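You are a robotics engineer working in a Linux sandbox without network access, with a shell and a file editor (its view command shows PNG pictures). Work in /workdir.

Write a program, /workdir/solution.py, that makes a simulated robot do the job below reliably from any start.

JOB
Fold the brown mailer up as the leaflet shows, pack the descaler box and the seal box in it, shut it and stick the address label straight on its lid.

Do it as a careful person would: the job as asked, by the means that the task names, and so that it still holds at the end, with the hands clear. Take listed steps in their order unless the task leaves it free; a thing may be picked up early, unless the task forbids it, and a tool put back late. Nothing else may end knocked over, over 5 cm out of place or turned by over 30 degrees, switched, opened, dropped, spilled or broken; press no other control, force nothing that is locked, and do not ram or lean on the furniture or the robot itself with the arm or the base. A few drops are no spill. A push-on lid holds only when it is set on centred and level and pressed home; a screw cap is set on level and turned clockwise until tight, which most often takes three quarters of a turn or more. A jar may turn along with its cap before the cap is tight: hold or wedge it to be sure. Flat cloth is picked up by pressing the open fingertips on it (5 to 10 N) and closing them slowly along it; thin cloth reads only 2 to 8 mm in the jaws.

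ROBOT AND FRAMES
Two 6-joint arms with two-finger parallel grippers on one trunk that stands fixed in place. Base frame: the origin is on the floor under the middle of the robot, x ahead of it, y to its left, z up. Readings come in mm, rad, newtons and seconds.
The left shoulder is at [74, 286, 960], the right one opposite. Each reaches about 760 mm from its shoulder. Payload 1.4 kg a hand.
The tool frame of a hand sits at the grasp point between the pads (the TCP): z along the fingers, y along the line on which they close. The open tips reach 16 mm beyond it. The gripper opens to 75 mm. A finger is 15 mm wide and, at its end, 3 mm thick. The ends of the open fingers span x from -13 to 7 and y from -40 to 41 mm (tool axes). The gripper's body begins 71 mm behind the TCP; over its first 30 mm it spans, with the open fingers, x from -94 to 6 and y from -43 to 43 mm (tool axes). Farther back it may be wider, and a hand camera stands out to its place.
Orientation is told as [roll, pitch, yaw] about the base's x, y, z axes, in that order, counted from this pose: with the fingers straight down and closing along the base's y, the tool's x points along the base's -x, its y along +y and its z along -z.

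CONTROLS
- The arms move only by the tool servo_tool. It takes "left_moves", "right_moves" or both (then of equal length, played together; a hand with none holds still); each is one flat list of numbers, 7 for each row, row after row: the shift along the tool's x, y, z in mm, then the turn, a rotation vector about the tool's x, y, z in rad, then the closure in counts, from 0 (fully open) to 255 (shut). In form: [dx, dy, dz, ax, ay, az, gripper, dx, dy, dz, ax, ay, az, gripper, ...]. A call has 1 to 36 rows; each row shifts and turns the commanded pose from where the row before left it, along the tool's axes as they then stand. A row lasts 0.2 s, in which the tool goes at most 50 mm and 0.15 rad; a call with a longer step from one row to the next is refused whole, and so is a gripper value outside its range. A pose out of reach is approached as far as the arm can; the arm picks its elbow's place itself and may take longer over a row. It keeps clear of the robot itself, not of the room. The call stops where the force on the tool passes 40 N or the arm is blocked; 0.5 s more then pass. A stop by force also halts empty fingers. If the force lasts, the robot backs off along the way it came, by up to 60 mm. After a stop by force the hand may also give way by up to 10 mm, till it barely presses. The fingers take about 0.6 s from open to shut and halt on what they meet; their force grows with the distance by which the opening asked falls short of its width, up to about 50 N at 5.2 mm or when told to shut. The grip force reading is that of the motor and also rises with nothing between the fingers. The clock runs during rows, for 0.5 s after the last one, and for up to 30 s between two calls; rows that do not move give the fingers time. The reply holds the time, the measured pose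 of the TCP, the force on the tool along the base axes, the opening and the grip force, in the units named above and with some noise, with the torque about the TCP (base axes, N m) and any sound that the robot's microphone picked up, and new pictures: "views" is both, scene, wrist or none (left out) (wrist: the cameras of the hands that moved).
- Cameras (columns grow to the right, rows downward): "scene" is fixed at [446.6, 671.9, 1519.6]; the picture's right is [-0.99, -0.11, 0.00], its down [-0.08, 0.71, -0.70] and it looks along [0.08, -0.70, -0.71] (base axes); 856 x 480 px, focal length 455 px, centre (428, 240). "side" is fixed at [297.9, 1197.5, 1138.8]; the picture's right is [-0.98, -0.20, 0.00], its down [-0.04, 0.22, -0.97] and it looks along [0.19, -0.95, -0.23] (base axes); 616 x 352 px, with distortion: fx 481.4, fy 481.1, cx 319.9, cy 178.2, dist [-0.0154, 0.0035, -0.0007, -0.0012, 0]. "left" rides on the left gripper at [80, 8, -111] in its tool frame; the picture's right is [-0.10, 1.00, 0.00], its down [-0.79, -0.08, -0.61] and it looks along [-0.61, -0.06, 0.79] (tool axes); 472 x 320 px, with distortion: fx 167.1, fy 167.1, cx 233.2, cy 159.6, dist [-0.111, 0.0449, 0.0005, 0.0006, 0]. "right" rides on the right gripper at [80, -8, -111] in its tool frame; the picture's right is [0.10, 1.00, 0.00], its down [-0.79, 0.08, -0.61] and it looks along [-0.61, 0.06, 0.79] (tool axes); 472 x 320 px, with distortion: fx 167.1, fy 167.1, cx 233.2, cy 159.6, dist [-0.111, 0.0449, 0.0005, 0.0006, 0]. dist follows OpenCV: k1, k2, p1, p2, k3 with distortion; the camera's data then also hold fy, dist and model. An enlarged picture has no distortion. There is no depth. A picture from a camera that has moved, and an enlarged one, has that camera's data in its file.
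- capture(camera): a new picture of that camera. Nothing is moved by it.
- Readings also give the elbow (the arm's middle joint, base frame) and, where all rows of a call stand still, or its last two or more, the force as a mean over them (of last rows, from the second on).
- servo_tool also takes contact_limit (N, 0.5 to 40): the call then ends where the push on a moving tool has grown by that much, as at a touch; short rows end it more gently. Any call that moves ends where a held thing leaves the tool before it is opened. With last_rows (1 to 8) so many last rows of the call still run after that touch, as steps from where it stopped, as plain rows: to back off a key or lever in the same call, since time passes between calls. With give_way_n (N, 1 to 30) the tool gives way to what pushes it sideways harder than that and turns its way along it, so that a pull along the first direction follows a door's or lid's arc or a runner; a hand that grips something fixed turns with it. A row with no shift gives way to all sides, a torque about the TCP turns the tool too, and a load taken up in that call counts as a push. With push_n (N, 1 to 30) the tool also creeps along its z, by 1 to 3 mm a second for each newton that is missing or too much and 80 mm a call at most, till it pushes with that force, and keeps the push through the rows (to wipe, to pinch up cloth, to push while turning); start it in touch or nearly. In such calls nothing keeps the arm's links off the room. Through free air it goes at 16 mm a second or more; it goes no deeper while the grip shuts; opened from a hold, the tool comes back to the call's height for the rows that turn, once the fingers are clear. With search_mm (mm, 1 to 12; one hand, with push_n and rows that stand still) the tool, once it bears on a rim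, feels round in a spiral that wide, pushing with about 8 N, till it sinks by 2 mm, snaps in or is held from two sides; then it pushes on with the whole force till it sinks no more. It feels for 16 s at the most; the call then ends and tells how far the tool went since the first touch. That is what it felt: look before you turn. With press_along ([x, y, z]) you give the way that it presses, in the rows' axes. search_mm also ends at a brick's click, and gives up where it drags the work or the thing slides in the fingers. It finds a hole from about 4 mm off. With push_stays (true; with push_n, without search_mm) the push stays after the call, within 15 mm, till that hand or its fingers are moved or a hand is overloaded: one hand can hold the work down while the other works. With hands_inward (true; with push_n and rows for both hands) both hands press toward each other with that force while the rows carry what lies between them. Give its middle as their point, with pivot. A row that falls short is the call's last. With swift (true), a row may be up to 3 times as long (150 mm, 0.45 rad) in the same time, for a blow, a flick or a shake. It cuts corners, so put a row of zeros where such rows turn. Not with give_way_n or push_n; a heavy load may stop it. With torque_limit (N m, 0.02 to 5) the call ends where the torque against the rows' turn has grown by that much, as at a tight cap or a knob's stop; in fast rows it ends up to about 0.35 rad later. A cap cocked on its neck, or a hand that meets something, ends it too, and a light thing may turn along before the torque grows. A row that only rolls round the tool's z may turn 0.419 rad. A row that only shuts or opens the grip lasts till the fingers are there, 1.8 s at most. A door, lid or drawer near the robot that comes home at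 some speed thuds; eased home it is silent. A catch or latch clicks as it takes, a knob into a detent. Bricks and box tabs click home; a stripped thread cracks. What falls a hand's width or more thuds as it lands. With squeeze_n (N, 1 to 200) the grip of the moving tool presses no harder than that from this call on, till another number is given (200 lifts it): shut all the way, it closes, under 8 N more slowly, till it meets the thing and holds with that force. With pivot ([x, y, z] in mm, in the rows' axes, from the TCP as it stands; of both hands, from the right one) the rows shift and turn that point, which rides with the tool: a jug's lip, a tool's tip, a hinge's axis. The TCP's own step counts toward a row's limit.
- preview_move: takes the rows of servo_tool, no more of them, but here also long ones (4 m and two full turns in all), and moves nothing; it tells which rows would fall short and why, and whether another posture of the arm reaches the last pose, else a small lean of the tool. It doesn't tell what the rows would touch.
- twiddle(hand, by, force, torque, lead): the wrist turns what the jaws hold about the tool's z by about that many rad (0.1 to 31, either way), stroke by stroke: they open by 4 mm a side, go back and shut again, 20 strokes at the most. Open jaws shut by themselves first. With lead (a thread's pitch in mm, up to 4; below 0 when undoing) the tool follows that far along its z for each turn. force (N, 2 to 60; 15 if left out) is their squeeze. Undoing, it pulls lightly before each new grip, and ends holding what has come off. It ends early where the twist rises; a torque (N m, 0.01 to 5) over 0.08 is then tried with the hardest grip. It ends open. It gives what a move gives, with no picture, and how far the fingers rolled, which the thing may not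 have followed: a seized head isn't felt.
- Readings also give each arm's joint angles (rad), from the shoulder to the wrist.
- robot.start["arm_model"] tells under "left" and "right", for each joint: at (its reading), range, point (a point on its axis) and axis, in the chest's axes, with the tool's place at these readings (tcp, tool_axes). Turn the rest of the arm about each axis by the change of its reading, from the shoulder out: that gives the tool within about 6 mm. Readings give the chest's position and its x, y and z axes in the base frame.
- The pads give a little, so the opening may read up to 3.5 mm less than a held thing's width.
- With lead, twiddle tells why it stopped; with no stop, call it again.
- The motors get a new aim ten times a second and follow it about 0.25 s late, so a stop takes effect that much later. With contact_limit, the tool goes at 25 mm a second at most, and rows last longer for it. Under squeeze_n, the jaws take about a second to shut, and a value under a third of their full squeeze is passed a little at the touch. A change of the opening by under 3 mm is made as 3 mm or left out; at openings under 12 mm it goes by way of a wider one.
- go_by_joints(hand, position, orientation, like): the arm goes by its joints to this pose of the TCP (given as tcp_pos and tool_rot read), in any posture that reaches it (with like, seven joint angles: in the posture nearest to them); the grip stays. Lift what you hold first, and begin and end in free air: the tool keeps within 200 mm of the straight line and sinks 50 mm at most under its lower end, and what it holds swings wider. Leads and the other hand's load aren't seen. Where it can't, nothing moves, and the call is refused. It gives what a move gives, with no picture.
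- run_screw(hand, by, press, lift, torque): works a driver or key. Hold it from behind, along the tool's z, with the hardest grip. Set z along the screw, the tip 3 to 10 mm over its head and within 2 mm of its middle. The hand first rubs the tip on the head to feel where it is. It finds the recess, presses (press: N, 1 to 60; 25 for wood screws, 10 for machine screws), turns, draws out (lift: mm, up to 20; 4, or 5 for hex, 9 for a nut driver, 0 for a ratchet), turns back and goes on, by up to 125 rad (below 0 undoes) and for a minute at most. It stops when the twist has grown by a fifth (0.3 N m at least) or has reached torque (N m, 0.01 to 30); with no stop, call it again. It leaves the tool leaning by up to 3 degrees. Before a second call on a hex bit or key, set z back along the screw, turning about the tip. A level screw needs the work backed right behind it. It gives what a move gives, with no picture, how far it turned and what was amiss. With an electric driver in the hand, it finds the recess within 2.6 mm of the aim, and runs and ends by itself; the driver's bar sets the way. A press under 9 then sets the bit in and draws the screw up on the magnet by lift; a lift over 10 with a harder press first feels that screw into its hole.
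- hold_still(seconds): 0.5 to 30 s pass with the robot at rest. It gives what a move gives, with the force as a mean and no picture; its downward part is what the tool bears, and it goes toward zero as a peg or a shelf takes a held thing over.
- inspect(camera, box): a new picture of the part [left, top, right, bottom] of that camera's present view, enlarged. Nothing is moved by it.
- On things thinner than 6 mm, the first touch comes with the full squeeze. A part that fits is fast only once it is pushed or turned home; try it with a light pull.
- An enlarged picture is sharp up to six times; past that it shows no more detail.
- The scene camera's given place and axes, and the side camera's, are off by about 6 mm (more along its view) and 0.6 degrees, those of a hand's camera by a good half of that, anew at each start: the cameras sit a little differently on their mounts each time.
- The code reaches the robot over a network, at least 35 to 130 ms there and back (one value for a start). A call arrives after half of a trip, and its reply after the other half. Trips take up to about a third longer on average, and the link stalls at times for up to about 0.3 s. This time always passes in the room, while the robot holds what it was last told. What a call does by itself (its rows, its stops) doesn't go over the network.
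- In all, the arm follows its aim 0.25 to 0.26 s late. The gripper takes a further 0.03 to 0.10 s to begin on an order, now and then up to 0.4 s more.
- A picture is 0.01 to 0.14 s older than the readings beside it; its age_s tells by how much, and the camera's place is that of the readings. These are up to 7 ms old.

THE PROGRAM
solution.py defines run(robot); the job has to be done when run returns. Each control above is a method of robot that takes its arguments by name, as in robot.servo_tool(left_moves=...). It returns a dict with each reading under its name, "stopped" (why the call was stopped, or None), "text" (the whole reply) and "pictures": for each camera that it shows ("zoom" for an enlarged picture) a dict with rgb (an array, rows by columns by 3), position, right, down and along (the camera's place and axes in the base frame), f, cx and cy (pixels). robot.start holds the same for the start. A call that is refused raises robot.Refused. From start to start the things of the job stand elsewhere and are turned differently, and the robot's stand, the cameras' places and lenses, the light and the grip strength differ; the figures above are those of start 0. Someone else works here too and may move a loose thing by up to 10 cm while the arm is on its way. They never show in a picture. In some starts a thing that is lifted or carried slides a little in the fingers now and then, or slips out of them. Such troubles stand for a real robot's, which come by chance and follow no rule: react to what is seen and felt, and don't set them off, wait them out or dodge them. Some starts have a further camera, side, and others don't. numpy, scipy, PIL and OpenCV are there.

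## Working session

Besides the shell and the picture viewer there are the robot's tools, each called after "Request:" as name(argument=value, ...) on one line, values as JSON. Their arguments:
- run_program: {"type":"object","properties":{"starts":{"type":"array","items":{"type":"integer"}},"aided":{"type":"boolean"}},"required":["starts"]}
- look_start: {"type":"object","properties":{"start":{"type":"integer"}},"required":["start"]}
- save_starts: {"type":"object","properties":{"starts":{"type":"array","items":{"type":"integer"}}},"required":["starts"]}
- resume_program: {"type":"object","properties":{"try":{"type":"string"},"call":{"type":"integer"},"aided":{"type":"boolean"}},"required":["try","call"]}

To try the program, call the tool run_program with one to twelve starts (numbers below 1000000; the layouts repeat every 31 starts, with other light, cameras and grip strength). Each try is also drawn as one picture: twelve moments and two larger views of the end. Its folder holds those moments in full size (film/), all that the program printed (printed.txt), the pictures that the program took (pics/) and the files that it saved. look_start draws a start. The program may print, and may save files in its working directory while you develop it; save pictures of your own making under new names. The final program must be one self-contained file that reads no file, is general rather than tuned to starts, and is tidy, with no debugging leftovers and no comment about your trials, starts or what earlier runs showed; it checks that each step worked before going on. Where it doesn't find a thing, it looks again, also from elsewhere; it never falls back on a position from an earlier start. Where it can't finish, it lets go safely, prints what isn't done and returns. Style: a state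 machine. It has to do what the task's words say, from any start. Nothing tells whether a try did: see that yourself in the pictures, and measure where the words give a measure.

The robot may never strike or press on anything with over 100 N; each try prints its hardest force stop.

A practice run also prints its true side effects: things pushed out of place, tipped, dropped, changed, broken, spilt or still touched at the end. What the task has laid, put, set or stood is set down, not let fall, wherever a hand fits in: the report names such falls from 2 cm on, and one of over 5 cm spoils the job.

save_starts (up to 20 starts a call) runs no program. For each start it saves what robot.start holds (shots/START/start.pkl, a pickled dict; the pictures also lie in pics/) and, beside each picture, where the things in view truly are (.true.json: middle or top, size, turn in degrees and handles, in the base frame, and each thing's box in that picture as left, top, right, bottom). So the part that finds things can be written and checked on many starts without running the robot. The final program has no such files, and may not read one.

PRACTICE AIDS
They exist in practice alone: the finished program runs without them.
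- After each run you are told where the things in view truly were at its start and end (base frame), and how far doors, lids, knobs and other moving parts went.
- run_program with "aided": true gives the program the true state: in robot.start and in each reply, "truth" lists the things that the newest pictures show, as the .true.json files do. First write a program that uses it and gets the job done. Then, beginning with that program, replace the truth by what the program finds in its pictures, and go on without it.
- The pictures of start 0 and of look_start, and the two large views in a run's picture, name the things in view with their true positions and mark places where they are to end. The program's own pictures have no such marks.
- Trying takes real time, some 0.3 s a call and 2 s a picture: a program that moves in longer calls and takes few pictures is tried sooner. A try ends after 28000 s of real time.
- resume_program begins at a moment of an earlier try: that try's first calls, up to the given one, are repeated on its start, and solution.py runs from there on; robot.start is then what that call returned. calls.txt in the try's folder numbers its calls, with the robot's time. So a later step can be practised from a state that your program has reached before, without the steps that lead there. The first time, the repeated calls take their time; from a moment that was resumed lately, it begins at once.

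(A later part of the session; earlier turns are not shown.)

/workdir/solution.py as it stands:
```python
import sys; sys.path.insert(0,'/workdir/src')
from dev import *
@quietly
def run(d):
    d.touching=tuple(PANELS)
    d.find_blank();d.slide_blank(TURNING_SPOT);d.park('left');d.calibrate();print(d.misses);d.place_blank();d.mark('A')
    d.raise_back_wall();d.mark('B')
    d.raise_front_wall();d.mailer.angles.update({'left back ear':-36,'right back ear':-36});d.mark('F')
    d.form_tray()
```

Request:
run_program(starts=[1,2,3,4,5,6], aided=true)

```text
start 1: the program ran to its end; ended at 572 s after 360 calls; force stops 0; side effects: sp box front is still touched; sp box right side is still touched; sp box right inner is still touched; picture: runs/071_start1/film.png
truly, at the start (base frame, mm): brown mailer middle [410.0, 231.0, 741.0], turned -63.0 degrees; descaler box middle [424.0, -114.0, 762.0], turned -139.0 degrees; brown mailer inside top [414.0, 232.0, 743.0], turned -63.0 degrees; seal box middle [480.0, -178.0, 761.0], turned -139.0 degrees; address label middle [543.0, -253.0, 827.0], turned -139.0 degrees; brown mailer front wall middle [327.0, 189.0, 741.0], turned to 0.0 degrees (shut 90.0, open 0.0); brown mailer right front ear middle [383.0, 80.0, 741.0], turned to -0.0 degrees (shut 90.0, open 0.0); brown mailer left front ear middle [273.0, 299.0, 741.0], turned to -0.0 degrees (shut 90.0, open 0.0); brown mailer right outer wall middle [468.0, 114.0, 741.0], turned to 0.0 degrees (shut 90.0, open 0.0); brown mailer right wall top middle [484.0, 83.0, 741.0], turned to 0.0 degrees (shut 90.0, open 0.0); brown mailer left outer wall middle [352.0, 347.0, 741.0], turned to 0.0 degrees (shut 90.0, open 0.0); brown mailer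 right inner wall middle [499.0, 53.0, 741.0], turned to 0.0 degrees (shut 90.0, open 0.0); brown mailer back wall middle [493.0, 272.0, 741.0], turned to -0.0 degrees (shut 90.0, open 0.0); brown mailer left wall top middle [336.0, 378.0, 741.0], turned to 0.0 degrees (shut 90.0, open 0.0); brown mailer right back ear middle [547.0, 162.0, 741.0], turned to 0.0 degrees (shut 90.0, open 0.0); brown mailer left inner wall middle [321.0, 409.0, 741.0], turned to 0.0 degrees (shut 90.0, open 0.0)
truly, at the end (base frame, mm): brown mailer middle [401.0, 230.0, 741.0], turned -79.0 degrees; descaler box middle [424.0, -114.0, 762.0], turned -139.0 degrees; brown mailer inside top [405.0, 231.0, 743.0], turned -79.0 degrees; seal box middle [480.0, -178.0, 761.0], turned -139.0 degrees; address label middle [543.0, -253.0, 827.0], turned -139.0 degrees; brown mailer right wall top middle [418.0, 137.0, 806.0], turned to 57.6 degrees (shut 90.0, open 0.0); brown mailer right inner wall middle [418.0, 140.0, 777.0], turned to 121.6 degrees (shut 90.0, open 0.0); brown mailer right outer wall middle [419.0, 134.0, 773.0], turned to 90.5 degrees (shut 90.0, open 0.0); brown mailer right front ear middle [386.0, 131.0, 771.0], turned to 90.0 degrees (shut 90.0, open 0.0); brown mailer right back ear middle [456.0, 144.0, 775.0], turned to 90.0 degrees (shut 90.0, open 0.0); brown mailer left front ear middle [310.0, 336.0, 772.0], turned to -17.0 degrees (shut 90.0, open 0.0); brown mailer front wall middle [341.0, 219.0, 773.0], turned to 91.4 degrees (shut 90.0, open 0.0); brown mailer left outer wall middle [376.0, 358.0, 742.0], turned to 0.6 degrees (shut 90.0, open 0.0); brown mailer right lid wing middle [503.0, 137.0, 863.0], turned to 0.0 degrees (shut 90.0, open 0.0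); brown mailer back wall middle [465.0, 242.0, 773.0], turned to 82.6 degrees (shut 90.0, open 0.0); brown mailer left wall top middle [370.0, 392.0, 742.0], turned to 0.2 degrees (shut 90.0, open 0.0)
truly, parts that move: brown mailer front wall turns from 90 (shut) to 0 (open) degrees: 0 at the start, 0 to 151.4 on the way, 91.4 at the end; brown mailer right front ear turns from 90 (shut) to 0 (open) degrees: -0 at the start, -36.5 to 154.9 on the way, 90 at the end; brown mailer left front ear turns from 90 (shut) to 0 (open) degrees: -0 at the start, -36.5 to 1.4 on the way, -17 at the end; brown mailer right outer wall turns from 90 (shut) to 0 (open) degrees: 0 at the start, 0 to 90.5 on the way, 90.5 at the end; brown mailer right wall top turns from 90 (shut) to 0 (open) degrees: 0 at the start, 0 to 62.3 on the way, 57.6 at the end; brown mailer left outer wall turns from 90 (shut) to 0 (open) degrees: 0 at the start, 0 to 1.6 on the way, 0.6 at the end; brown mailer right inner wall turns from 90 (shut) to 0 (open) degrees: 0 at the start, 0 to 123.6 on the way, 121.6 at the end; brown mailer back wall turns from 90 (shut) to 0 (open) degrees: -0 at the start, -0 to 153.6 on the way, 82.6 at the end
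TROUBLE the right tabs did not click ['9, in run', '451, in form_tray', '343, in roll_side']
reached H

start 2: the program ran to its end; ended at 563 s after 364 calls; force stops 0; side effects: sp box front is still touched; sp box right side is still touched; sp box right inner is still touched; picture: runs/071_start2/film.png
truly, at the start (base frame, mm): brown mailer middle [388.0, 266.0, 741.0], turned -88.0 degrees; descaler box middle [382.0, -234.0, 762.0], turned -39.0 degrees; brown mailer inside top [392.0, 267.0, 743.0], turned -88.0 degrees; seal box middle [436.0, -169.0, 761.0], turned -39.0 degrees; address label middle [498.0, -93.0, 827.0], turned -39.0 degrees; brown mailer front wall middle [295.0, 263.0, 741.0], turned to 0.0 degrees (shut 90.0, open 0.0); brown mailer right front ear middle [301.0, 140.0, 741.0], turned to -0.0 degrees (shut 90.0, open 0.0); brown mailer right outer wall middle [393.0, 136.0, 741.0], turned to 0.0 degrees (shut 90.0, open 0.0); brown mailer right wall top middle [394.0, 102.0, 741.0], turned to 0.0 degrees (shut 90.0, open 0.0); brown mailer back wall middle [481.0, 270.0, 741.0], turned to -0.0 degrees (shut 90.0, open 0.0); brown mailer right inner wall middle [396.0, 67.0, 741.0], turned to 0.0 degrees (shut 90.0, open 0.0); brown mailer right back ear middle [484.0, 148.0, 741.0], turned to 0.0 degrees (shut 90.0, open 0.0); brown mailer left front ear middle [291.0, 385.0, 741.0], turned to -0.0 degrees (shut 90.0, open 0.0); brown mailer left outer wall middle [383.0, 396.0, 741.0], turned to 0.0 degrees (shut 90.0, open 0.0); brown mailer left wall top middle [381.0, 431.0, 741.0], turned to 0.0 degrees (shut 90.0, open 0.0); brown mailer left back ear middle [474.0, 392.0, 741.0], turned to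 0.0 degrees (shut 90.0, open 0.0)
truly, at the end (base frame, mm): brown mailer middle [396.0, 231.0, 742.0], turned -78.0 degrees; descaler box middle [382.0, -234.0, 762.0], turned -39.0 degrees; brown mailer inside top [400.0, 232.0, 743.0], turned -78.0 degrees; seal box middle [436.0, -169.0, 761.0], turned -39.0 degrees; address label middle [498.0, -93.0, 827.0], turned -39.0 degrees; brown mailer right inner wall middle [416.0, 141.0, 775.0], turned to 106.3 degrees (shut 90.0, open 0.0); brown mailer right outer wall middle [417.0, 135.0, 773.0], turned to 89.9 degrees (shut 90.0, open 0.0); brown mailer right wall top middle [416.0, 138.0, 806.0], turned to 73.9 degrees (shut 90.0, open 0.0); brown mailer right front ear middle [383.0, 131.0, 772.0], turned to 89.6 degrees (shut 90.0, open 0.0); brown mailer right back ear middle [453.0, 146.0, 775.0], turned to 89.6 degrees (shut 90.0, open 0.0); brown mailer left front ear middle [299.0, 332.0, 772.0], turned to -27.6 degrees (shut 90.0, open 0.0); brown mailer front wall middle [336.0, 218.0, 773.0], turned to 89.9 degrees (shut 90.0, open 0.0); brown mailer left outer wall middle [369.0, 358.0, 742.0], turned to 0.6 degrees (shut 90.0, open 0.0); brown mailer back wall middle [460.0, 244.0, 773.0], turned to 83.5 degrees (shut 90.0, open 0.0); brown mailer right lid wing middle [503.0, 140.0, 863.0], turned to 0.0 degrees (shut 90.0, open 0.0); brown mailer left wall top middle [362.0, 392.0, 743.0], turned to 0.2 degrees (shut 90.0, open 0.0)
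truly, parts that move: brown mailer front wall turns from 90 (shut) to 0 (open) degrees: 0 at the start, 0 to 155.8 on the way, 89.9 at the end; brown mailer right front ear turns from 90 (shut) to 0 (open) degrees: -0 at the start, -51.7 to 152.8 on the way, 89.6 at the end; brown mailer right outer wall turns from 90 (shut) to 0 (open) degrees: 0 at the start, 0 to 90.4 on the way, 89.9 at the end; brown mailer right wall top turns from 90 (shut) to 0 (open) degrees: 0 at the start, 0 to 81.7 on the way, 73.9 at the end; brown mailer back wall turns from 90 (shut) to 0 (open) degrees: -0 at the start, -0 to 160.5 on the way, 83.5 at the end; brown mailer right inner wall turns from 90 (shut) to 0 (open) degrees: 0 at the start, 0 to 111.6 on the way, 106.3 at the end; brown mailer right back ear turns from 90 (shut) to 0 (open) degrees: 0 at the start, -68.2 to 150.7 on the way, 89.6 at the end; brown mailer left front ear turns from 90 (shut) to 0 (open) degrees: -0 at the start, -51.7 to 0.5 on the way, -27.6 at the end
TROUBLE the right tabs did not click ['9, in run', '451, in form_tray', '343, in roll_side']
reached H

start 3: the program ran to its end; ended at 316 s after 184 calls; force stops 0; side effects: sp box is still touched; sp box front is still touched; picture: runs/071_start3/film.png
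truly, at the start (base frame, mm): brown mailer middle [359.0, 215.0, 741.0], turned -51.0 degrees; descaler box middle [651.0, -135.0, 762.0], turned 106.0 degrees; brown mailer inside top [362.0, 217.0, 743.0], turned -51.0 degrees; seal box middle [570.0, -159.0, 761.0], turned 106.0 degrees; address label middle [476.0, -186.0, 827.0], turned 106.0 degrees; brown mailer front wall middle [286.0, 156.0, 741.0], turned to 0.0 degrees (shut 90.0, open 0.0); brown mailer right front ear middle [364.0, 62.0, 741.0], turned to -0.0 degrees (shut 90.0, open 0.0); brown mailer right outer wall middle [440.0, 113.0, 741.0], turned to 0.0 degrees (shut 90.0, open 0.0); brown mailer right wall top middle [462.0, 86.0, 741.0], turned to 0.0 degrees (shut 90.0, open 0.0); brown mailer left front ear middle [210.0, 252.0, 741.0], turned to -0.0 degrees (shut 90.0, open 0.0); brown mailer back wall middle [431.0, 273.0, 741.0], turned to -0.0 degrees (shut 90.0, open 0.0); brown mailer right inner wall middle [484.0, 60.0, 741.0], turned to 0.0 degrees (shut 90.0, open 0.0); brown mailer left outer wall middle [277.0, 316.0, 741.0], turned to 0.0 degrees (shut 90.0, open 0.0); brown mailer right back ear middle [507.0, 177.0, 741.0], turned to 0.0 degrees (shut 90.0, open 0.0); brown mailer left wall top middle [255.0, 343.0, 741.0], turned to 0.0 degrees (shut 90.0, open 0.0); brown mailer left back ear middle [353.0, 367.0, 741.0], turned to 0.0 degrees (shut 90.0, open 0.0)
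truly, at the end (base frame, mm): brown mailer middle [407.0, 298.0, 745.0], turned 6.0 degrees; descaler box middle [651.0, -135.0, 762.0], turned 106.0 degrees; brown mailer inside top [407.0, 302.0, 746.0], turned 6.0 degrees; seal box middle [570.0, -159.0, 761.0], turned 106.0 degrees; address label middle [476.0, -186.0, 827.0], turned 106.0 degrees; brown mailer front wall middle [417.0, 209.0, 761.0], turned to 22.3 degrees (shut 90.0, open 0.0); brown mailer back wall middle [400.0, 363.0, 773.0], turned to 85.6 degrees (shut 90.0, open 0.0); brown mailer right outer wall middle [536.0, 313.0, 745.0], turned to 0.6 degrees (shut 90.0, open 0.0); brown mailer left front ear middle [295.0, 196.0, 761.0], turned to 0.5 degrees (shut 90.0, open 0.0); brown mailer right back ear middle [517.0, 388.0, 770.0], turned to -25.6 degrees (shut 90.0, open 0.0); brown mailer lid middle [398.0, 382.0, 862.0], turned to -7.4 degrees (shut 90.0, open 0.0); brown mailer right front ear middle [539.0, 224.0, 760.0], turned to 0.1 degrees (shut 90.0, open 0.0); brown mailer right wall top middle [571.0, 317.0, 745.0], turned to -0.0 degrees (shut 90.0, open 0.0); brown mailer right lid wing middle [507.0, 395.0, 863.0], turned to 0.0 degrees (shut 90.0, open 0.0); brown mailer left outer wall middle [278.0, 284.0, 745.0], turned to 0.4 degrees (shut 90.0, open 0.0); brown mailer left back ear middle [279.0, 361.0, 770.0], turned to -25.6 degrees (shut 90.0, open 0.0)
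truly, parts that move: brown mailer front wall turns from 90 (shut) to 0 (open) degrees: 0 at the start, 0 to 32.5 on the way, 22.3 at the end; brown mailer right front ear turns from 90 (shut) to 0 (open) degrees: -0 at the start, -0 to 0.1 on the way, 0.1 at the end; brown mailer right outer wall turns from 90 (shut) to 0 (open) degrees: 0 at the start, 0 to 0.7 on the way, 0.6 at the end; brown mailer right wall top turns from 90 (shut) to 0 (open) degrees: 0 at the start, 0 to 0 on the way, -0 at the end; brown mailer left front ear turns from 90 (shut) to 0 (open) degrees: -0 at the start, -0 to 0.5 on the way, 0.5 at the end; brown mailer back wall turns from 90 (shut) to 0 (open) degrees: -0 at the start, -0 to 155 on the way, 85.6 at the end; brown mailer right inner wall turns from 90 (shut) to 0 (open) degrees: 0 at the start, 0 to 0 on the way, 0 at the end; brown mailer left outer wall turns from 90 (shut) to 0 (open) degrees: 0 at the start, 0 to 3.5 on the way, 0.4 at the end
TROUBLE a move was cut short: stopped in row 2 (right hand): the arm was blocked (hand on something outside); the commanded pose is now the measured one ['8, in run', '160, in raise_front_wall', '295, in track', '242, in move']
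reached B

start 4: the program ran to its end; ended at 340 s after 209 calls; force stops 0; side effects: sp box front is still touched; picture: runs/071_start4/film.png
truly, at the start (base frame, mm): brown mailer middle [437.0, 276.0, 741.0], turned -93.0 degrees; descaler box middle [379.0, -166.0, 762.0], turned -84.0 degrees; brown mailer inside top [441.0, 276.0, 743.0], turned -93.0 degrees; seal box middle [463.0, -158.0, 761.0], turned -84.0 degrees; address label middle [561.0, -149.0, 827.0], turned -84.0 degrees; brown mailer right front ear middle [339.0, 158.0, 741.0], turned to -0.0 degrees (shut 90.0, open 0.0); brown mailer right outer wall middle [430.0, 146.0, 741.0], turned to 0.0 degrees (shut 90.0, open 0.0); brown mailer front wall middle [344.0, 281.0, 741.0], turned to 0.0 degrees (shut 90.0, open 0.0); brown mailer right wall top middle [428.0, 111.0, 741.0], turned to 0.0 degrees (shut 90.0, open 0.0); brown mailer right inner wall middle [427.0, 77.0, 741.0], turned to 0.0 degrees (shut 90.0, open 0.0); brown mailer right back ear middle [522.0, 149.0, 741.0], turned to 0.0 degrees (shut 90.0, open 0.0); brown mailer back wall middle [530.0, 271.0, 741.0], turned to -0.0 degrees (shut 90.0, open 0.0); brown mailer left front ear middle [351.0, 403.0, 741.0], turned to -0.0 degrees (shut 90.0, open 0.0); brown mailer left outer wall middle [443.0, 406.0, 741.0], turned to 0.0 degrees (shut 90.0, open 0.0); brown mailer right lid wing middle [616.0, 156.0, 741.0], turned to 0.0 degrees (shut 90.0, open 0.0); brown mailer left wall top middle [445.0, 441.0, 741.0], turned to 0.0 degrees (shut 90.0, open 0.0)
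truly, at the end (base frame, mm): brown mailer middle [398.0, 337.0, 741.0], turned -2.0 degrees; descaler box middle [379.0, -166.0, 762.0], turned -84.0 degrees; brown mailer inside top [399.0, 341.0, 743.0], turned -2.0 degrees; seal box middle [463.0, -158.0, 761.0], turned -84.0 degrees; address label middle [561.0, -149.0, 827.0], turned -84.0 degrees; brown mailer front wall middle [396.0, 271.0, 772.0], turned to 81.1 degrees (shut 90.0, open 0.0); brown mailer back wall middle [401.0, 401.0, 773.0], turned to 85.3 degrees (shut 90.0, open 0.0); brown mailer left front ear middle [274.0, 275.0, 771.0], turned to -0.6 degrees (shut 90.0, open 0.0); brown mailer right front ear middle [518.0, 267.0, 771.0], turned to -0.5 degrees (shut 90.0, open 0.0); brown mailer right outer wall middle [528.0, 333.0, 741.0], turned to 0.0 degrees (shut 90.0, open 0.0); brown mailer left outer wall middle [268.0, 342.0, 741.0], turned to -0.0 degrees (shut 90.0, open 0.0); brown mailer right back ear middle [520.0, 410.0, 771.0], turned to -27.1 degrees (shut 90.0, open 0.0); brown mailer right wall top middle [563.0, 332.0, 742.0], turned to -0.0 degrees (shut 90.0, open 0.0); brown mailer lid middle [401.0, 418.0, 863.0], turned to -8.9 degrees (shut 90.0, open 0.0); brown mailer left wall top middle [234.0, 343.0, 741.0], turned to -0.0 degrees (shut 90.0, open 0.0); brown mailer right lid wing middle [511.0, 414.0, 864.0], turned to 0.0 degrees (shut 90.0, open 0.0)
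truly, parts that move: brown mailer right front ear turns from 90 (shut) to 0 (open) degrees: -0 at the start, -2.4 to 0.1 on the way, -0.5 at the end; brown mailer right outer wall turns from 90 (shut) to 0 (open) degrees: 0 at the start, 0 to 0.6 on the way, 0 at the end; brown mailer front wall turns from 90 (shut) to 0 (open) degrees: 0 at the start, 0 to 135.9 on the way, 81.1 at the end; brown mailer right wall top turns from 90 (shut) to 0 (open) degrees: 0 at the start, 0 to 0 on the way, -0 at the end; brown mailer right inner wall turns from 90 (shut) to 0 (open) degrees: 0 at the start, 0 to 0 on the way, -0 at the end; brown mailer right back ear turns from 90 (shut) to 0 (open) degrees: 0 at the start, -54.6 to 0 on the way, -27.1 at the end; brown mailer back wall turns from 90 (shut) to 0 (open) degrees: -0 at the start, -0 to 156 on the way, 85.3 at the end; brown mailer left front ear turns from 90 (shut) to 0 (open) degrees: -0 at the start, -2.4 to 2.4 on the way, -0.6 at the end
TROUBLE a move was cut short: stopped in row 5 (right hand): the arm was blocked (hand on something outside); the commanded pose is now the measured one ['8, in run', '174, in raise_front_wall', '302, in press', '242, in move']
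reached B

start 5: the program ran to its end; ended at 218 s after 127 calls; force stops 1, the hardest at 40 N; side effects: none; picture: runs/071_start5/film.png
truly, at the start (base frame, mm): brown mailer middle [404.0, 169.0, 741.0], turned -79.0 degrees; descaler box middle [674.0, -91.0, 762.0], turned 107.0 degrees; brown mailer inside top [408.0, 170.0, 743.0], turned -79.0 degrees; seal box middle [593.0, -115.0, 761.0], turned 107.0 degrees; address label middle [499.0, -144.0, 827.0], turned 107.0 degrees; brown mailer front wall middle [313.0, 152.0, 741.0], turned to 0.0 degrees (shut 90.0, open 0.0); brown mailer right front ear middle [337.0, 32.0, 741.0], turned to -0.0 degrees (shut 90.0, open 0.0); brown mailer left front ear middle [292.0, 272.0, 741.0], turned to -0.0 degrees (shut 90.0, open 0.0); brown mailer right outer wall middle [428.0, 41.0, 741.0], turned to 0.0 degrees (shut 90.0, open 0.0); brown mailer left outer wall middle [380.0, 297.0, 741.0], turned to 0.0 degrees (shut 90.0, open 0.0); brown mailer right wall top middle [435.0, 7.0, 741.0], turned to 0.0 degrees (shut 90.0, open 0.0); brown mailer back wall middle [496.0, 186.0, 741.0], turned to -0.0 degrees (shut 90.0, open 0.0); brown mailer left wall top middle [374.0, 331.0, 741.0], turned to 0.0 degrees (shut 90.0, open 0.0); brown mailer right inner wall middle [441.0, -27.0, 741.0], turned to 0.0 degrees (shut 90.0, open 0.0); brown mailer right back ear middle [517.0, 65.0, 741.0], turned to 0.0 degrees (shut 90.0, open 0.0); brown mailer left inner wall middle [368.0, 365.0, 741.0], turned to 0.0 degrees (shut 90.0, open 0.0)
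truly, at the end (base frame, mm): brown mailer middle [377.0, 222.0, 742.0], turned 8.0 degrees; descaler box middle [674.0, -91.0, 762.0], turned 107.0 degrees; brown mailer inside top [377.0, 226.0, 743.0], turned 8.0 degrees; seal box middle [593.0, -115.0, 761.0], turned 107.0 degrees; address label middle [499.0, -144.0, 827.0], turned 107.0 degrees; brown mailer front wall middle [391.0, 130.0, 742.0], turned to 0.0 degrees (shut 90.0, open 0.0); brown mailer back wall middle [364.0, 314.0, 742.0], turned to -0.0 degrees (shut 90.0, open 0.0); brown mailer left outer wall middle [249.0, 203.0, 742.0], turned to 0.0 degrees (shut 90.0, open 0.0); brown mailer right outer wall middle [506.0, 241.0, 742.0], turned to 0.0 degrees (shut 90.0, open 0.0); brown mailer left front ear middle [270.0, 114.0, 742.0], turned to 0.0 degrees (shut 90.0, open 0.0); brown mailer right front ear middle [512.0, 149.0, 742.0], turned to 0.0 degrees (shut 90.0, open 0.0); brown mailer left back ear middle [243.0, 295.0, 742.0], turned to 0.1 degrees (shut 90.0, open 0.0); brown mailer right back ear middle [485.0, 331.0, 742.0], turned to 0.0 degrees (shut 90.0, open 0.0); brown mailer left wall top middle [214.0, 198.0, 742.0], turned to -0.0 degrees (shut 90.0, open 0.0); brown mailer right wall top middle [540.0, 246.0, 742.0], turned to -0.0 degrees (shut 90.0, open 0.0); brown mailer lid middle [350.0, 405.0, 742.0], turned to 0.1 degrees (shut 90.0, open 0.0)
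truly, parts that move: brown mailer front wall turns from 90 (shut) to 0 (open) degrees: 0 at the start, 0 to 0 on the way, 0 at the end; brown mailer right front ear turns from 90 (shut) to 0 (open) degrees: -0 at the start, -0 to -0 on the way, 0 at the end; brown mailer left front ear turns from 90 (shut) to 0 (open) degrees: -0 at the start, -0 to -0 on the way, 0 at the end; brown mailer right outer wall turns from 90 (shut) to 0 (open) degrees: 0 at the start, 0 to 0 on the way, 0 at the end; brown mailer left outer wall turns from 90 (shut) to 0 (open) degrees: 0 at the start, 0 to 0 on the way, 0 at the end; brown mailer right wall top turns from 90 (shut) to 0 (open) degrees: 0 at the start, 0 to 0 on the way, -0 at the end; brown mailer back wall turns from 90 (shut) to 0 (open) degrees: -0 at the start, -0 to -0 on the way, -0 at the end; brown mailer left wall top turns from 90 (shut) to 0 (open) degrees: 0 at the start, 0 to 0 on the way, -0 at the end
TROUBLE a move was cut short: stopped in row 2 (left hand): the force on the tool passed its limit at 40 N (the readings are from after the stop); the commanded pose is now the measured one ['6, in run', '63, in place_blank', '30, in slide_blank', '91, in pin', '242, in move']
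reached None

start 6: the program ran to its end; ended at 552 s after 347 calls; force stops 0; side effects: sp box front is still touched; sp box right side is still touched; sp box right inner is still touched; picture: runs/071_start6/film.png
truly, at the start (base frame, mm): brown mailer middle [439.0, 63.0, 741.0], turned -96.0 degrees; descaler box middle [457.0, -231.0, 762.0], turned -167.0 degrees; brown mailer inside top [443.0, 62.0, 743.0], turned -96.0 degrees; seal box middle [475.0, -314.0, 761.0], turned -167.0 degrees; address label middle [497.0, -409.0, 827.0], turned -167.0 degrees; brown mailer right front ear middle [336.0, -50.0, 741.0], turned to -0.0 degrees (shut 90.0, open 0.0); brown mailer front wall middle [347.0, 72.0, 741.0], turned to 0.0 degrees (shut 90.0, open 0.0); service pack board middle [482.0, -343.0, 746.0], turned -167.0 degrees; brown mailer right outer wall middle [427.0, -67.0, 741.0], turned to 0.0 degrees (shut 90.0, open 0.0); label feeder middle [505.0, -446.0, 789.0], turned -167.0 degrees; brown mailer right inner wall middle [420.0, -135.0, 741.0], turned to 0.0 degrees (shut 90.0, open 0.0); brown mailer right wall top middle [423.0, -101.0, 741.0], turned to 0.0 degrees (shut 90.0, open 0.0); brown mailer left front ear middle [360.0, 194.0, 741.0], turned to -0.0 degrees (shut 90.0, open 0.0); brown mailer right back ear middle [519.0, -68.0, 741.0], turned to 0.0 degrees (shut 90.0, open 0.0); brown mailer left outer wall middle [452.0, 192.0, 741.0], turned to 0.0 degrees (shut 90.0, open 0.0); brown mailer back wall middle [532.0, 54.0, 741.0], turned to -0.0 degrees (shut 90.0, open 0.0)
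truly, at the end (base frame, mm): brown mailer middle [393.0, 245.0, 742.0], turned -77.0 degrees; descaler box middle [457.0, -231.0, 762.0], turned -167.0 degrees; brown mailer inside top [397.0, 246.0, 743.0], turned -77.0 degrees; seal box middle [475.0, -314.0, 761.0], turned -167.0 degrees; address label middle [497.0, -409.0, 827.0], turned -167.0 degrees; brown mailer right wall top middle [414.0, 153.0, 806.0], turned to 73.4 degrees (shut 90.0, open 0.0); brown mailer right inner wall middle [412.0, 161.0, 776.0], turned to 97.4 degrees (shut 90.0, open 0.0); brown mailer right outer wall middle [415.0, 150.0, 773.0], turned to 90.3 degrees (shut 90.0, open 0.0); brown mailer right front ear middle [381.0, 145.0, 772.0], turned to 89.8 degrees (shut 90.0, open 0.0); brown mailer right back ear middle [450.0, 161.0, 774.0], turned to 89.8 degrees (shut 90.0, open 0.0); brown mailer left front ear middle [293.0, 344.0, 772.0], turned to -32.6 degrees (shut 90.0, open 0.0); brown mailer front wall middle [333.0, 232.0, 773.0], turned to 89.9 degrees (shut 90.0, open 0.0); brown mailer left outer wall middle [365.0, 372.0, 742.0], turned to 0.7 degrees (shut 90.0, open 0.0); brown mailer right lid wing middle [497.0, 155.0, 864.0], turned to 0.0 degrees (shut 90.0, open 0.0); brown mailer back wall middle [456.0, 259.0, 773.0], turned to 84.5 degrees (shut 90.0, open 0.0); brown mailer left wall top middle [358.0, 406.0, 743.0], turned to 0.2 degrees (shut 90.0, open 0.0)
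truly, parts that move: brown mailer right front ear turns from 90 (shut) to 0 (open) degrees: -0 at the start, -56.2 to 154.7 on the way, 89.8 at the end; brown mailer front wall turns from 90 (shut) to 0 (open) degrees: 0 at the start, 0 to 157.2 on the way, 89.9 at the end; brown mailer right outer wall turns from 90 (shut) to 0 (open) degrees: 0 at the start, -0.1 to 90.4 on the way, 90.3 at the end; brown mailer right inner wall turns from 90 (shut) to 0 (open) degrees: 0 at the start, 0 to 110.9 on the way, 97.4 at the end; brown mailer right wall top turns from 90 (shut) to 0 (open) degrees: 0 at the start, -0.2 to 92.2 on the way, 73.4 at the end; brown mailer left front ear turns from 90 (shut) to 0 (open) degrees: -0 at the start, -56.2 to 1.5 on the way, -32.6 at the end; brown mailer right back ear turns from 90 (shut) to 0 (open) degrees: 0 at the start, -77.5 to 150 on the way, 89.8 at the end; brown mailer left outer wall turns from 90 (shut) to 0 (open) degrees: 0 at the start, -0.2 to 1.4 on the way, 0.7 at the end
TROUBLE the right tabs did not click ['9, in run', '451, in form_tray', '343, in roll_side']
reached H
```

```bash
cd /workdir; cat > lg.py <<'E'
"""python3 lg.py RUN FROM TO [keep-regex] : part of a try's log, short"""
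import sys,re,glob
f=glob.glob('/workdir/runs/%s*/log.txt'%sys.argv[1])[0];a,b=int(sys.argv[2]),int(sys.argv[3]);keep=re.compile(sys.argv[4] if len(sys.argv)>4 else '.')
n=0
for l in open(f):
    m=re.match(r'#(\d+)',l);n=int(m[1]) if m else n
    if a<=n<=b and not l.startswith('checkpoint'):
        print(' '.join(w for w in l.split() if not re.match(r'^[A-Za-z]+[=?]-?\d+$',w) or (keep.match(w) and '?' not in w))[:210])
E
for n in 1 2 6; do echo "== $n"; grep -n "MARK H" runs/071_start$n/log.txt | cut -c1-20; done; python3 lg.py 071_start1 305 400 'R[OTI]|[FB]='; python3 lg.py 071_start6 305 400 'R[OTI]|[FB]=' | head -24
```

```text
== 1
86:#314 MARK H | 401
== 2
88:#316 MARK H | 392
== 6
87:#298 MARK H | 390
#305 outer 55 |r e-9,0,-1 F0,-1,3 g2.3 |l e-1,-5,-2 F-1,0,-18 g2.3 | 403,230,745 y-78 t2 B=76 F=92 RI=8 RO=61 RT=6
#306 outer 75 |r e-3,1,-6 F-1,-1,3 g2.3 |l e-1,-5,-2 F-1,0,-18 g2.3 | 403,230,744 y-78 t1 B=76 F=91 RI=6 RO=74 RT=4
#307 outer 88 |r e1,1,-6 F-2,-1,2 g2.3 |l e-1,-5,-2 F-1,0,-18 g2.3 | 403,230,744 y-78 t1 B=76 F=91 RI=3 RO=83 RT=2
#308 outer 96 |r e3,1,-6 F-3,-1,1 g2.3 |l e-1,-5,-2 F-1,0,-18 g2.3 | 403,230,744 y-78 t1 F=91 RO=90 RT=1
seen q0.70 ~2 ~3 ~0 [389.3 234.5] -80.0
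#314 MARK H | 401,230,742 y-79 B=76 F=91 RI=9 RO=42 RT=5
#318 roll (180, 88) |r e3,0,-0 F-0,0,-0 | 401,230,742 y-79 B=76 F=91 RI=9 RO=42 RT=5
#319 roll (150, 105) |r e0,0,2 F-1,0,-0 | 401,230,742 y-79 B=76 F=91 RI=9 RO=61 RT=6
#320 roll (105, 120) |r e-3,-3,1 F-0,-1,1 | 401,230,742 y-79 B=76 F=91 RI=11 RO=83 RT=8
#321 roll (63, 108) |r e4,-2,-4 F-3,1,-2 | 401,230,741 y-79 B=76 F=91 RI=23 RO=90 RT=25
#322 roll (45, 85) |r e5,-2,-8 F-3,1,-4 | 401,230,742 y-79 B=77 F=91 RI=23 RO=90 RT=61
#323 roll (42, 64) |r e4,-1,-0 F-2,1,-3 | 401,230,742 y-79 B=77 F=91 RI=38 RO=90 RT=62
#324 roll (48, 40) |r e4,2,6 F-3,2,-5 g49.4 | 402,231,741 y-79 B=77 F=91 RI=69 RO=90 RT=54
#325 roll (54, 20) |r e3,5,13 F-3,3,-7 | 402,231,741 y-79 B=78 F=91 RI=90 RO=90 RT=49
#326 roll (56, 8) |r e3,7,12 F-4,3,-8 | 402,231,741 y-79 B=78 F=91 RI=101 RO=90 RT=45
#328 low |r e4,5,0 F-3,1,-6 g41.4 | 402,231,741 y-79 B=78 F=91 RI=101 RO=89 RT=44
#329 close 65 |r e2,6,0 F-2,1,-5 | 402,231,742 y-79 B=79 F=91 RI=109 RO=89 RT=43
#330 close 74 |r e2,5,-0 F-2,2,-5 g27.3 | 402,231,741 y-79 B=80 F=91 RI=115 RO=89 RT=45
#331 close 82 |r e-1,6,1 F-2,1,-5 g23.3 | 402,231,742 y-79 B=80 F=91 RI=116 RO=89 RT=48
#332 pinched |r e3,6,-0 F-1,1,-4 g9.0 |l e-2,-6,-3 F-1,-0,-17 g2.3 | 402,231,742 y-79 B=81 F=91 RI=123 RO=90 RT=55
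#336 high |r e-3,-2,7 F1,1,-0 | 401,231,742 y-79 B=81 F=91 RI=109 RO=89 RT=45
#337 pinched |r e0,-2,7 F1,1,-0 g10.6 | 401,231,742 y-79 B=82 F=91 RI=121 RO=90 RT=51
#338 drag 8 |r e1,-2,5 F1,1,-8 g8.6 | 401,231,741 y-79 B=82 F=91 RI=121 RO=90 RT=56
#339 drag 14 |r e0,-2,5 F1,1,-14 g8.5 | 401,231,741 y-79 B=82 F=91 RI=120 RO=90 RT=58
#340 drag 20 |r e0,-2,5 F1,1,-14 g8.5 | 401,231,741 y-79 B=82 F=91 RI=120 RO=90 RT=59
#341 drag 26 |r e0,-2,5 F1,1,-14 g8.5 | 401,231,741 y-79 B=82 F=91 RI=119 RO=90 RT=59
#345 high |r e-3,1,4 F1,1,-0 | 401,231,742 y-79 B=82 F=91 RI=107 RO=88 RT=47
#346 pinched |r e1,1,4 F1,1,-0 g8.8 | 401,231,742 y-79 B=82 F=91 RI=121 RO=90 RT=56
#347 drag 8 |r e0,2,4 F1,1,-8 g8.6 | 401,231,741 y-79 B=82 F=91 RI=120 RO=90 RT=58
#348 drag 14 |r e1,0,3 F1,1,-13 g8.6 | 401,231,741 y-79 B=82 F=91 RI=119 RO=90 RT=60
#349 drag 20 |r e1,0,3 F1,1,-13 g8.6 | 401,231,741 y-79 B=82 F=91 RI=119 RO=90 RT=60
#350 drag 26 |r e1,0,3 F1,1,-13 g8.6 | 401,231,741 y-79 B=82 F=91 RI=119 RO=90 RT=60
#354 high |r e-2,6,10 F2,0,-0 | 401,230,742 y-79 B=82 F=91 RI=106 RO=88 RT=45
#355 pinched |r e0,6,10 F1,0,-1 g11.3 | 401,230,742 y-79 B=82 F=91 RI=122 RO=90 RT=48
#356 drag 8 |r e1,6,8 F1,0,-8 g8.2 | 401,230,741 y-79 B=82 F=91 RI=122 RO=90 RT=55
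#357 drag 14 |r e1,5,7 F1,0,-13 g8.1 | 401,230,741 y-79 B=82 F=91 RI=121 RO=90 RT=57
#358 drag 20 |r e1,5,7 F1,0,-13 g8.1 | 401,230,741 y-79 B=82 F=91 RI=121 RO=90 RT=57
#359 drag 26 |r e1,5,7 F1,0,-13 g8.1 | 401,230,741 y-79 B=82 F=91 RI=121 RO=90 RT=57
TROUBLE the right tabs did not click ['9, in run', '451, in form_tray', '343, in roll_side']
#359 trouble |l e-1,-6,-3 F-1,-0,-16 g2.3 |r e1,5,7 F1,0,-13 g8.1 | 401,230,741 y-79 B=82 F=91 RI=121 RO=90 RT=57
#305 roll (105, 120) |r e-0,-3,-0 F-2,1,-0 | 390,242,742 y-78 B=82 F=90 RI=11 RO=82 RT=6
#306 roll (63, 108) |r e2,-5,-7 F-4,2,-2 | 390,242,741 y-78 B=82 F=90 RI=24 RO=90 RT=26
#307 roll (45, 85) |r e3,-3,-8 F-3,1,-4 | 390,242,742 y-78 B=82 F=90 RI=24 RO=90 RT=60
#308 roll (42, 64) |r e2,-1,-2 F-2,1,-3 | 390,242,742 y-78 B=82 F=90 RI=31 RO=90 RT=68
#309 roll (48, 40) |r e3,1,5 F-2,1,-3 | 390,243,741 y-78 B=83 F=90 RI=46 RO=90 RT=76
#310 roll (54, 20) |r e1,6,8 F-2,1,-4 | 391,243,742 y-78 B=83 F=90 RI=56 RO=90 RT=84
#311 roll (56, 8) |r e2,7,5 F-2,1,-4 | 391,243,742 y-78 B=84 F=90 RI=59 RO=90 RT=88
#313 low |r e1,5,0 F-2,-2,-3 | 391,243,741 y-78 B=84 F=90 RI=57 RO=89 RT=90
#314 extra {'stopped in row 2 (right hand)': 'the held thing left the tool; the commanded pose is now the measured one'}
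#315 close 65 |r e1,4,1 F-0,-1,-0 | 390,243,742 y-78 B=84 F=90 RI=64 RO=89 RT=92
#316 close 74 |r e-1,4,1 F-1,-0,-0 | 390,245,741 y-77 B=85 F=90 RI=80 RO=89 RT=84
#317 extra {'stopped in row 2 (right hand)': 'the held thing left the tool; the commanded pose is now the measured one'}
#318 close 82 |r e-1,5,1 F-1,-1,-0 | 390,245,742 y-77 B=85 F=90 RI=103 RO=90 RT=70
#319 pinched |r e-2,4,2 F0,-1,0 g8.8 |l e-0,-4,-0 F-2,0,-17 g2.1 | 389,246,742 y-77 B=85 F=90 RI=110 RO=90 RT=69
#323 high |r e-1,1,2 F-0,-0,1 | 389,246,742 y-77 B=85 F=90 RI=107 RO=89 RT=69
#324 pinched |r e1,1,2 F-0,-0,1 g10.8 | 389,246,742 y-77 B=85 F=90 RI=106 RO=90 RT=69
#325 drag 8 |r e-1,0,1 F0,-0,-7 g10.8 | 389,246,742 y-77 B=85 F=90 RI=106 RO=90 RT=69
#326 drag 14 |r e-1,-1,-1 F1,-1,-11 g11.2 | 389,246,742 y-77 B=85 F=90 RI=105 RO=89 RT=70
#327 drag 20 |r e-1,-1,-1 F1,-1,-11 g11.2 | 389,246,741 y-77 B=85 F=90 RI=105 RO=89 RT=70
#328 drag 26 |r e-1,-1,-2 F1,-1,-11 g11.2 | 389,246,741 y-77 B=85 F=90 RI=105 RO=89 RT=69
#332 high |r e3,0,-0 F-0,1,2 | 393,242,743 y-77 t1 B=84 F=90 RI=91 RO=89 RT=70
#333 pinched |r e4,1,2 F-1,1,2 g12.2 | 394,243,744 y-77 t1 B=84 F=90 RI=101 RO=90 RT=71
#334 drag 8 |r e1,1,-1 F0,0,-5 g11.9 | 393,245,742 y-77 B=84 F=89 RI=103 RO=90 RT=70
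#335 drag 14 |r e-1,-0,-1 F0,0,-10 g11.9 | 393,245,742 y-77 B=84 F=90 RI=103 RO=90 RT=70
```

```bash
cd /workdir && python3 lg.py 071_start3 140 400 'F=|B=|LID'; echo; python3 lg.py 071_start4 165 400 'F=|B='; echo; python3 lg.py 071_start5 0 400 'F=|B='
```

```text
#140 push 75 |l e-0,5,-7 F-0,-5,2 | 405,245,741 y8 B=66 LID=19
#141 push 100 |l e-2,1,-0 F-0,-7,-1 | 405,245,741 y8 B=98 LID=12
#142 push 120 |l e-0,-1,-1 F-0,-7,-3 | 405,245,741 y8 B=119 LID=-17
#143 push 135 |l e-1,3,-2 F-0,-8,-6 | 405,245,741 y8 B=132 LID=-34
#146 unpinned |l e-0,6,-9 F-0,-3,-6 | 405,244,741 y8 B=133 LID=-9
#148 press 0.55 [ -4. -34. 25.] 144 |l e-1,1,-5 F-0,-3,-14 | 404,239,741 y8 B=138 LID=-9
#149 press 0.8 [ -5. -35. 21.] 149 |l e-1,-0,-4 F-0,-5,-22 | 404,239,741 y8 B=141 LID=-9
#150 press 0.95 [ -6. -37. 19.] 153 |l e-1,-2,-2 F-0,-6,-27 | 404,239,741 y8 B=144 LID=-9
#151 press 1 [ -7. -37. 17.] 156 |l e-2,-1,-2 F-0,-7,-29 | 404,239,741 y8 B=147 LID=-9
#152 press 1 [ -8. -38. 16.] 158 |l e-0,-1,-1 F-0,-7,-29 | 404,239,741 y8 B=149 LID=-9
#153 press 1 [ -8. -39. 15.] 159 |l e0,-1,-1 F-0,-7,-30 | 404,239,741 y8 B=150 LID=-9
#154 press 1 [ -8. -39. 14.] 160 |l e0,-1,-1 F-0,-7,-30 | 404,239,741 y8 B=152 LID=-9
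#155 press 1 [ -8. -40. 12.] 163 |l e0,-1,-2 F-0,-7,-29 | 404,239,741 y8 B=155 LID=-9
seen q0.86 ~2 ~2 ~2 ~15 ~5 [393.1 201.5] 7.9
#159 MARK B | 407,206,741 y8 B=89 LID=-8
#165 lifted |l e-2,0,-1 F2,0,-1 g2.4 | 401,290,767 y8 t9 B=86 LID=-8
#170 under |r e-1,1,-0 F-0,1,-1 | 401,290,767 y8 t9 B=86 LID=-8
seen q0.62 ~3 ~1 ~2 [396.4 291.5] 7.4
#180 pinned |l e-1,1,-2 F-0,0,-19 |r e-1,2,-0 F-0,1,-1 | 409,296,741 y8 B=86 F=16 LID=-7
#181 lift 25 |r e-3,6,-9 F-0,-1,5 | 409,296,741 y8 B=86 F=22 LID=-7
#182 lift 45 |r e-4,-1,-11 F0,1,5 | 409,296,742 y8 B=86 F=32 LID=-7
#183 extra {'stops so far': 1, 'stopped in row 2 (right hand)': 'the arm was blocked (hand on something outside); the commanded pose is now the measured one'}
TROUBLE a move was cut short: stopped in row 2 (right hand): the arm was blocked (hand on something outside); the commanded pose is now the measured one ['8, in run', '160, in raise_front_wall', '295, in track'
#183 trouble |l e-2,4,4 F0,0,-22 |r e0,0,0 F0,0,0 | 407,298,744 y6 t3 B=85 F=22 LID=-7

#165 press 1 [ -1. -31. 14.] 156 |l e-0,-0,-1 F0,-7,-30 | 397,236,741 y6 B=150
#166 press 1 [ -1. -32. 13.] 158 |l e-0,-0,-1 F0,-7,-30 | 397,236,741 y6 B=151
#167 press 1 [ -1. -32. 12.] 159 |l e0,-1,-1 F0,-7,-30 | 397,236,741 y6 B=153
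#168 press 1 [ -0. -33. 11.] 161 |l e1,-1,-1 F0,-7,-29 | 397,236,741 y6 B=156
seen q0.84 ~1 ~2 ~2 ~1 ~1 [399.6 203.6] 5.7
#172 MARK B | 395,199,741 y5 B=89
#178 lifted |l e-2,-1,-1 F-0,0,2 g2.4 | 391,283,766 y5 t9 B=87
#183 under |r e1,-0,1 F-0,1,-1 | 390,288,766 y5 t9 B=88
seen q0.73 ~1 ~1 ~1 [399.5 293.6] 4.9
#193 pinned |l e-1,-1,-0 F-0,0,-19 |r e0,0,1 F-0,1,-1 | 395,289,741 y4 B=87 F=15
#194 lift 25 |r e-0,2,-7 F-1,-1,5 | 395,289,741 y4 B=87 F=21
#195 lift 45 |r e-2,-3,-10 F-1,1,5 | 395,289,742 y4 B=87 F=33
#196 lift 65 |r e-9,-8,-15 F1,4,4 | 394,292,741 y3 B=86 F=43
#197 lift 85 |r e-12,-3,-9 F1,5,3 | 394,294,741 y2 B=86 F=73
#198 lift 102 |r e1,2,7 F0,4,1 | 394,294,741 y2 B=86 F=98
#202 again |r e2,0,0 F-0,0,-0 | 394,294,741 y2 B=86 F=47
#203 push 70 |r e-1,0,-6 F0,2,1 | 394,294,741 y2 B=86 F=61
#204 push 90 |r e-2,1,-4 F-0,2,1 | 394,294,741 y2 B=86 F=84
#205 push 110 |r e-6,-0,-4 F1,4,-1 | 394,294,741 y2 B=86 F=105
#206 push 130 |r e-3,1,2 F0,3,-3 | 394,294,741 y2 B=86 F=125
#207 push 140 |r e-3,1,2 F0,4,-6 | 394,294,741 y2 B=86 F=135
#208 extra {'stops so far': 1, 'stopped in row 5 (right hand)': 'the arm was blocked (hand on something outside); the commanded pose is now the measured one'}
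TROUBLE a move was cut short: stopped in row 5 (right hand): the arm was blocked (hand on something outside); the commanded pose is now the measured one ['8, in run', '174, in raise_front_wall', '302, in press'
#208 trouble |l e-5,4,4 F0,-0,-21 |r e0,0,0 F0,0,0 | 398,336,742 y-2 B=85 F=83

[0.7 1.1 0.5 0.6 2.3 0.2 2. 1.4 0.4 0.9 0.7 0.4 2.3 0.3 1.5 1.2 0.6 1.6 0.9 1.5 0.8 2.1]
#99 turned |l e-1,-1,0 F0,0,1 |r e-1,0,1 F-2,2,-8 | 390,218,741 y-44
seen q0.93 [390.6 219.5] -43.6
#117 turned |l e-4,-4,0 F-1,-1,-4 |r e-3,0,1 F0,2,-8 | 377,222,741 y8
seen q0.93 [378.7 224.4] 8.7
#126 extra {'stops so far': '1, the hardest at 40 N', 'stopped in row 2 (left hand)': 'the force on the tool passed its limit at 40 N (the readings are from after the stop); the commanded pose is now the measur
TROUBLE a move was cut short: stopped in row 2 (left hand): the force on the tool passed its limit at 40 N (the readings are from after the stop); the commanded pose is now the measured one ['6, in run', '63, i
#126 trouble |l e0,0,0 F0,0,0 |r e2,-1,-1 F-0,0,1 | 377,222,742 y8
```

```bash
cd /workdir && cat runs/063_start0/solution.py | tail -12; cat runs/063_start0/printed.txt | cut -c1-170 | tail -22; echo; tail -14 runs/069_start0/printed.txt | cut -c1-170; ls -ld --time-style=full-iso runs/071*/solution.py runs/071*/film.png | cut -c30-
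```

```text
def run(d):
    d.restore('061_start0','P');H=d.hands
    d.touching=tuple(PANELS)
    g=H['right'].goal
    H.move(dwell=3,right=g.but(gap=30));d.show('open','right')
    H.move(right=g.shifted(70*Z,gap=30));d.look({},8)
    P=d.mailer.place
    t=touching(P(94,5,67),g.axes,-Z);H.move(dwell=3,right=t.shifted(12*Z));H.settle('right');d.show('over','right')
    for f in (3,8,14,20):
        H.heard='';H.move(dwell=2,speed=40,right=t.but(force=-f*Z));d.show('down %d %s'%(f,'click' in H.heard),'right')
    d.lift_off('right',50*Z);d.show('out','right');d.snap('scene',d.mailer.place(90,0,30),90)
    d.checkpoint('R')
#325 open |r e-5,4,4 F-1,1,-2 | 398,244,742 y-78 B=84 F=89 lfe=-33 rbe=89 rfe=89 RI=104 RO=89 RT=74
   seen  q0.38 [400.6 240.9] -78.1 front=90 back=82 lid=-4 lfe=-32 lbe=-36 rfe=81 rbe=81 ro=43 rr=6 ri=11
#334 over |r e1,1,-2 F0,0,1 | 398,244,742 y-78 B=84 F=89 lfe=-33 LID=-4 rbe=89 rfe=89 RI=104 RO=89 RT=74
#335 down 3 False |r e2,-2,2 F-0,1,-4 | 398,244,741 y-78 B=84 F=89 lfe=-33 LID=-4 rbe=89 rfe=89 RI=100 RO=89 RT=78
   #336 extra {'heard': 'click, click'}
#336 down 8 True |r e0,-2,1 F-0,1,-8 | 398,244,741 y-78 B=87 F=89 lfe=-33 LID=-4 rbe=89 rfe=89 RI=98 RO=89 RT=80
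#337 down 14 False |r e-0,-3,1 F-0,1,-13 | 398,244,741 y-78 B=88 F=89 lfe=-33 LID=-4 rbe=89 rfe=89 RI=98 RO=89 RT=80
#338 down 20 False |r e-0,-3,1 F-0,1,-13 | 398,244,741 y-78 B=88 F=89 lfe=-33 LID=-4 rbe=89 rfe=89 RI=98 RO=89 RT=80
#339 out |r e-0,1,-1 F0,-0,0 | 398,244,742 y-78 B?88 F=89 lfe=-33 LID=-4 rbe=89 rfe=89 RI=98 RO=89 RT=80
checkpoint R call 340

#429 roll (56, 8) |l e1,4,1 F1,-0,-3 | 402,220,741 y-84 lbe=89 lfe=89 LI=48 LO=90 LT=99
#431 low |l e1,4,1 F1,-3,1 | 402,220,741 y-84 lbe=89 lfe=89 LI=48 LO=90 LT=99
   #432 extra {'stopped in row 2 (left hand)': 'the held thing left the tool; the commanded pose is now the measured one'}
#433 close 65 |l e-0,2,0 F1,-1,0 | 401,219,741 y-83 lbe=89 lfe=89 LI=59 LO=90 LT=99
#434 close 74 |l e2,2,1 F1,-0,-0 | 401,219,741 y-83 lbe=89 lfe=89 LI=79 LO=90 LT=84
#435 close 82 |l e4,2,1 F1,-0,-1 | 402,218,741 y-83 lbe=90 lfe=90 LI=100 LO=90 LT=71
#436 pinched |l e3,2,1 F-0,-0,0 g8.7 |r e9,-8,-3 F-1,1,-12 g8.7 | 402,218,741 y-84 lbe=89 lfe=89 LI=108 LO=90 LT=71
#439 high |l e1,-0,1 F-0,0,1 | 402,218,742 y-84 lbe=89 lfe=89 LI=99 LO=89 LT=79
   #440 extra {'heard': 'click, click'}
#440 pinched |l e-1,-0,1 F0,-0,1 g8.9 | 402,218,742 y-84 lbe=89 lfe=89 LI=99 LO=90 LT=80
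#441 drag 8 |l e-3,1,2 F0,-0,-7 g8.9 | 402,218,742 y-84 lbe=89 lfe=89 LI=99 LO=90 LT=80
#444 out | 402,218,742 y-84 lbe=89 lfe=89 LI=98 LO=89 LT=80
   seen  q0.62 ~0 [402.9 215.4] -84.3 front=90 back=88 lid=-4 lfe=90 lbe=90 lo=90 lr=90 li=90 rfe=90 rbe=90 ro=90 rr=90 ri=90
checkpoint P call 449
782 1970-01-01 00:00:00.000000000 +0000 runs/071_start1/film.png
392 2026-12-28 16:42:42.301437043 +0000 runs/071_start1/solution.py
700 1970-01-01 00:00:00.000000000 +0000 runs/071_start2/film.png
392 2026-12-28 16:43:02.783074283 +0000 runs/071_start2/solution.py
546 1970-01-01 00:00:00.000000000 +0000 runs/071_start3/film.png
392 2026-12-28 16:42:42.134549434 +0000 runs/071_start3/solution.py
983 1970-01-01 00:00:00.000000000 +0000 runs/071_start4/film.png
392 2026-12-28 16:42:59.516510567 +0000 runs/071_start4/solution.py
405 1970-01-01 00:00:00.000000000 +0000 runs/071_start5/film.png
392 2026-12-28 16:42:41.900167516 +0000 runs/071_start5/solution.py
701 1970-01-01 00:00:00.000000000 +0000 runs/071_start6/film.png
392 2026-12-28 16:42:36.003131899 +0000 runs/071_start6/solution.py
```

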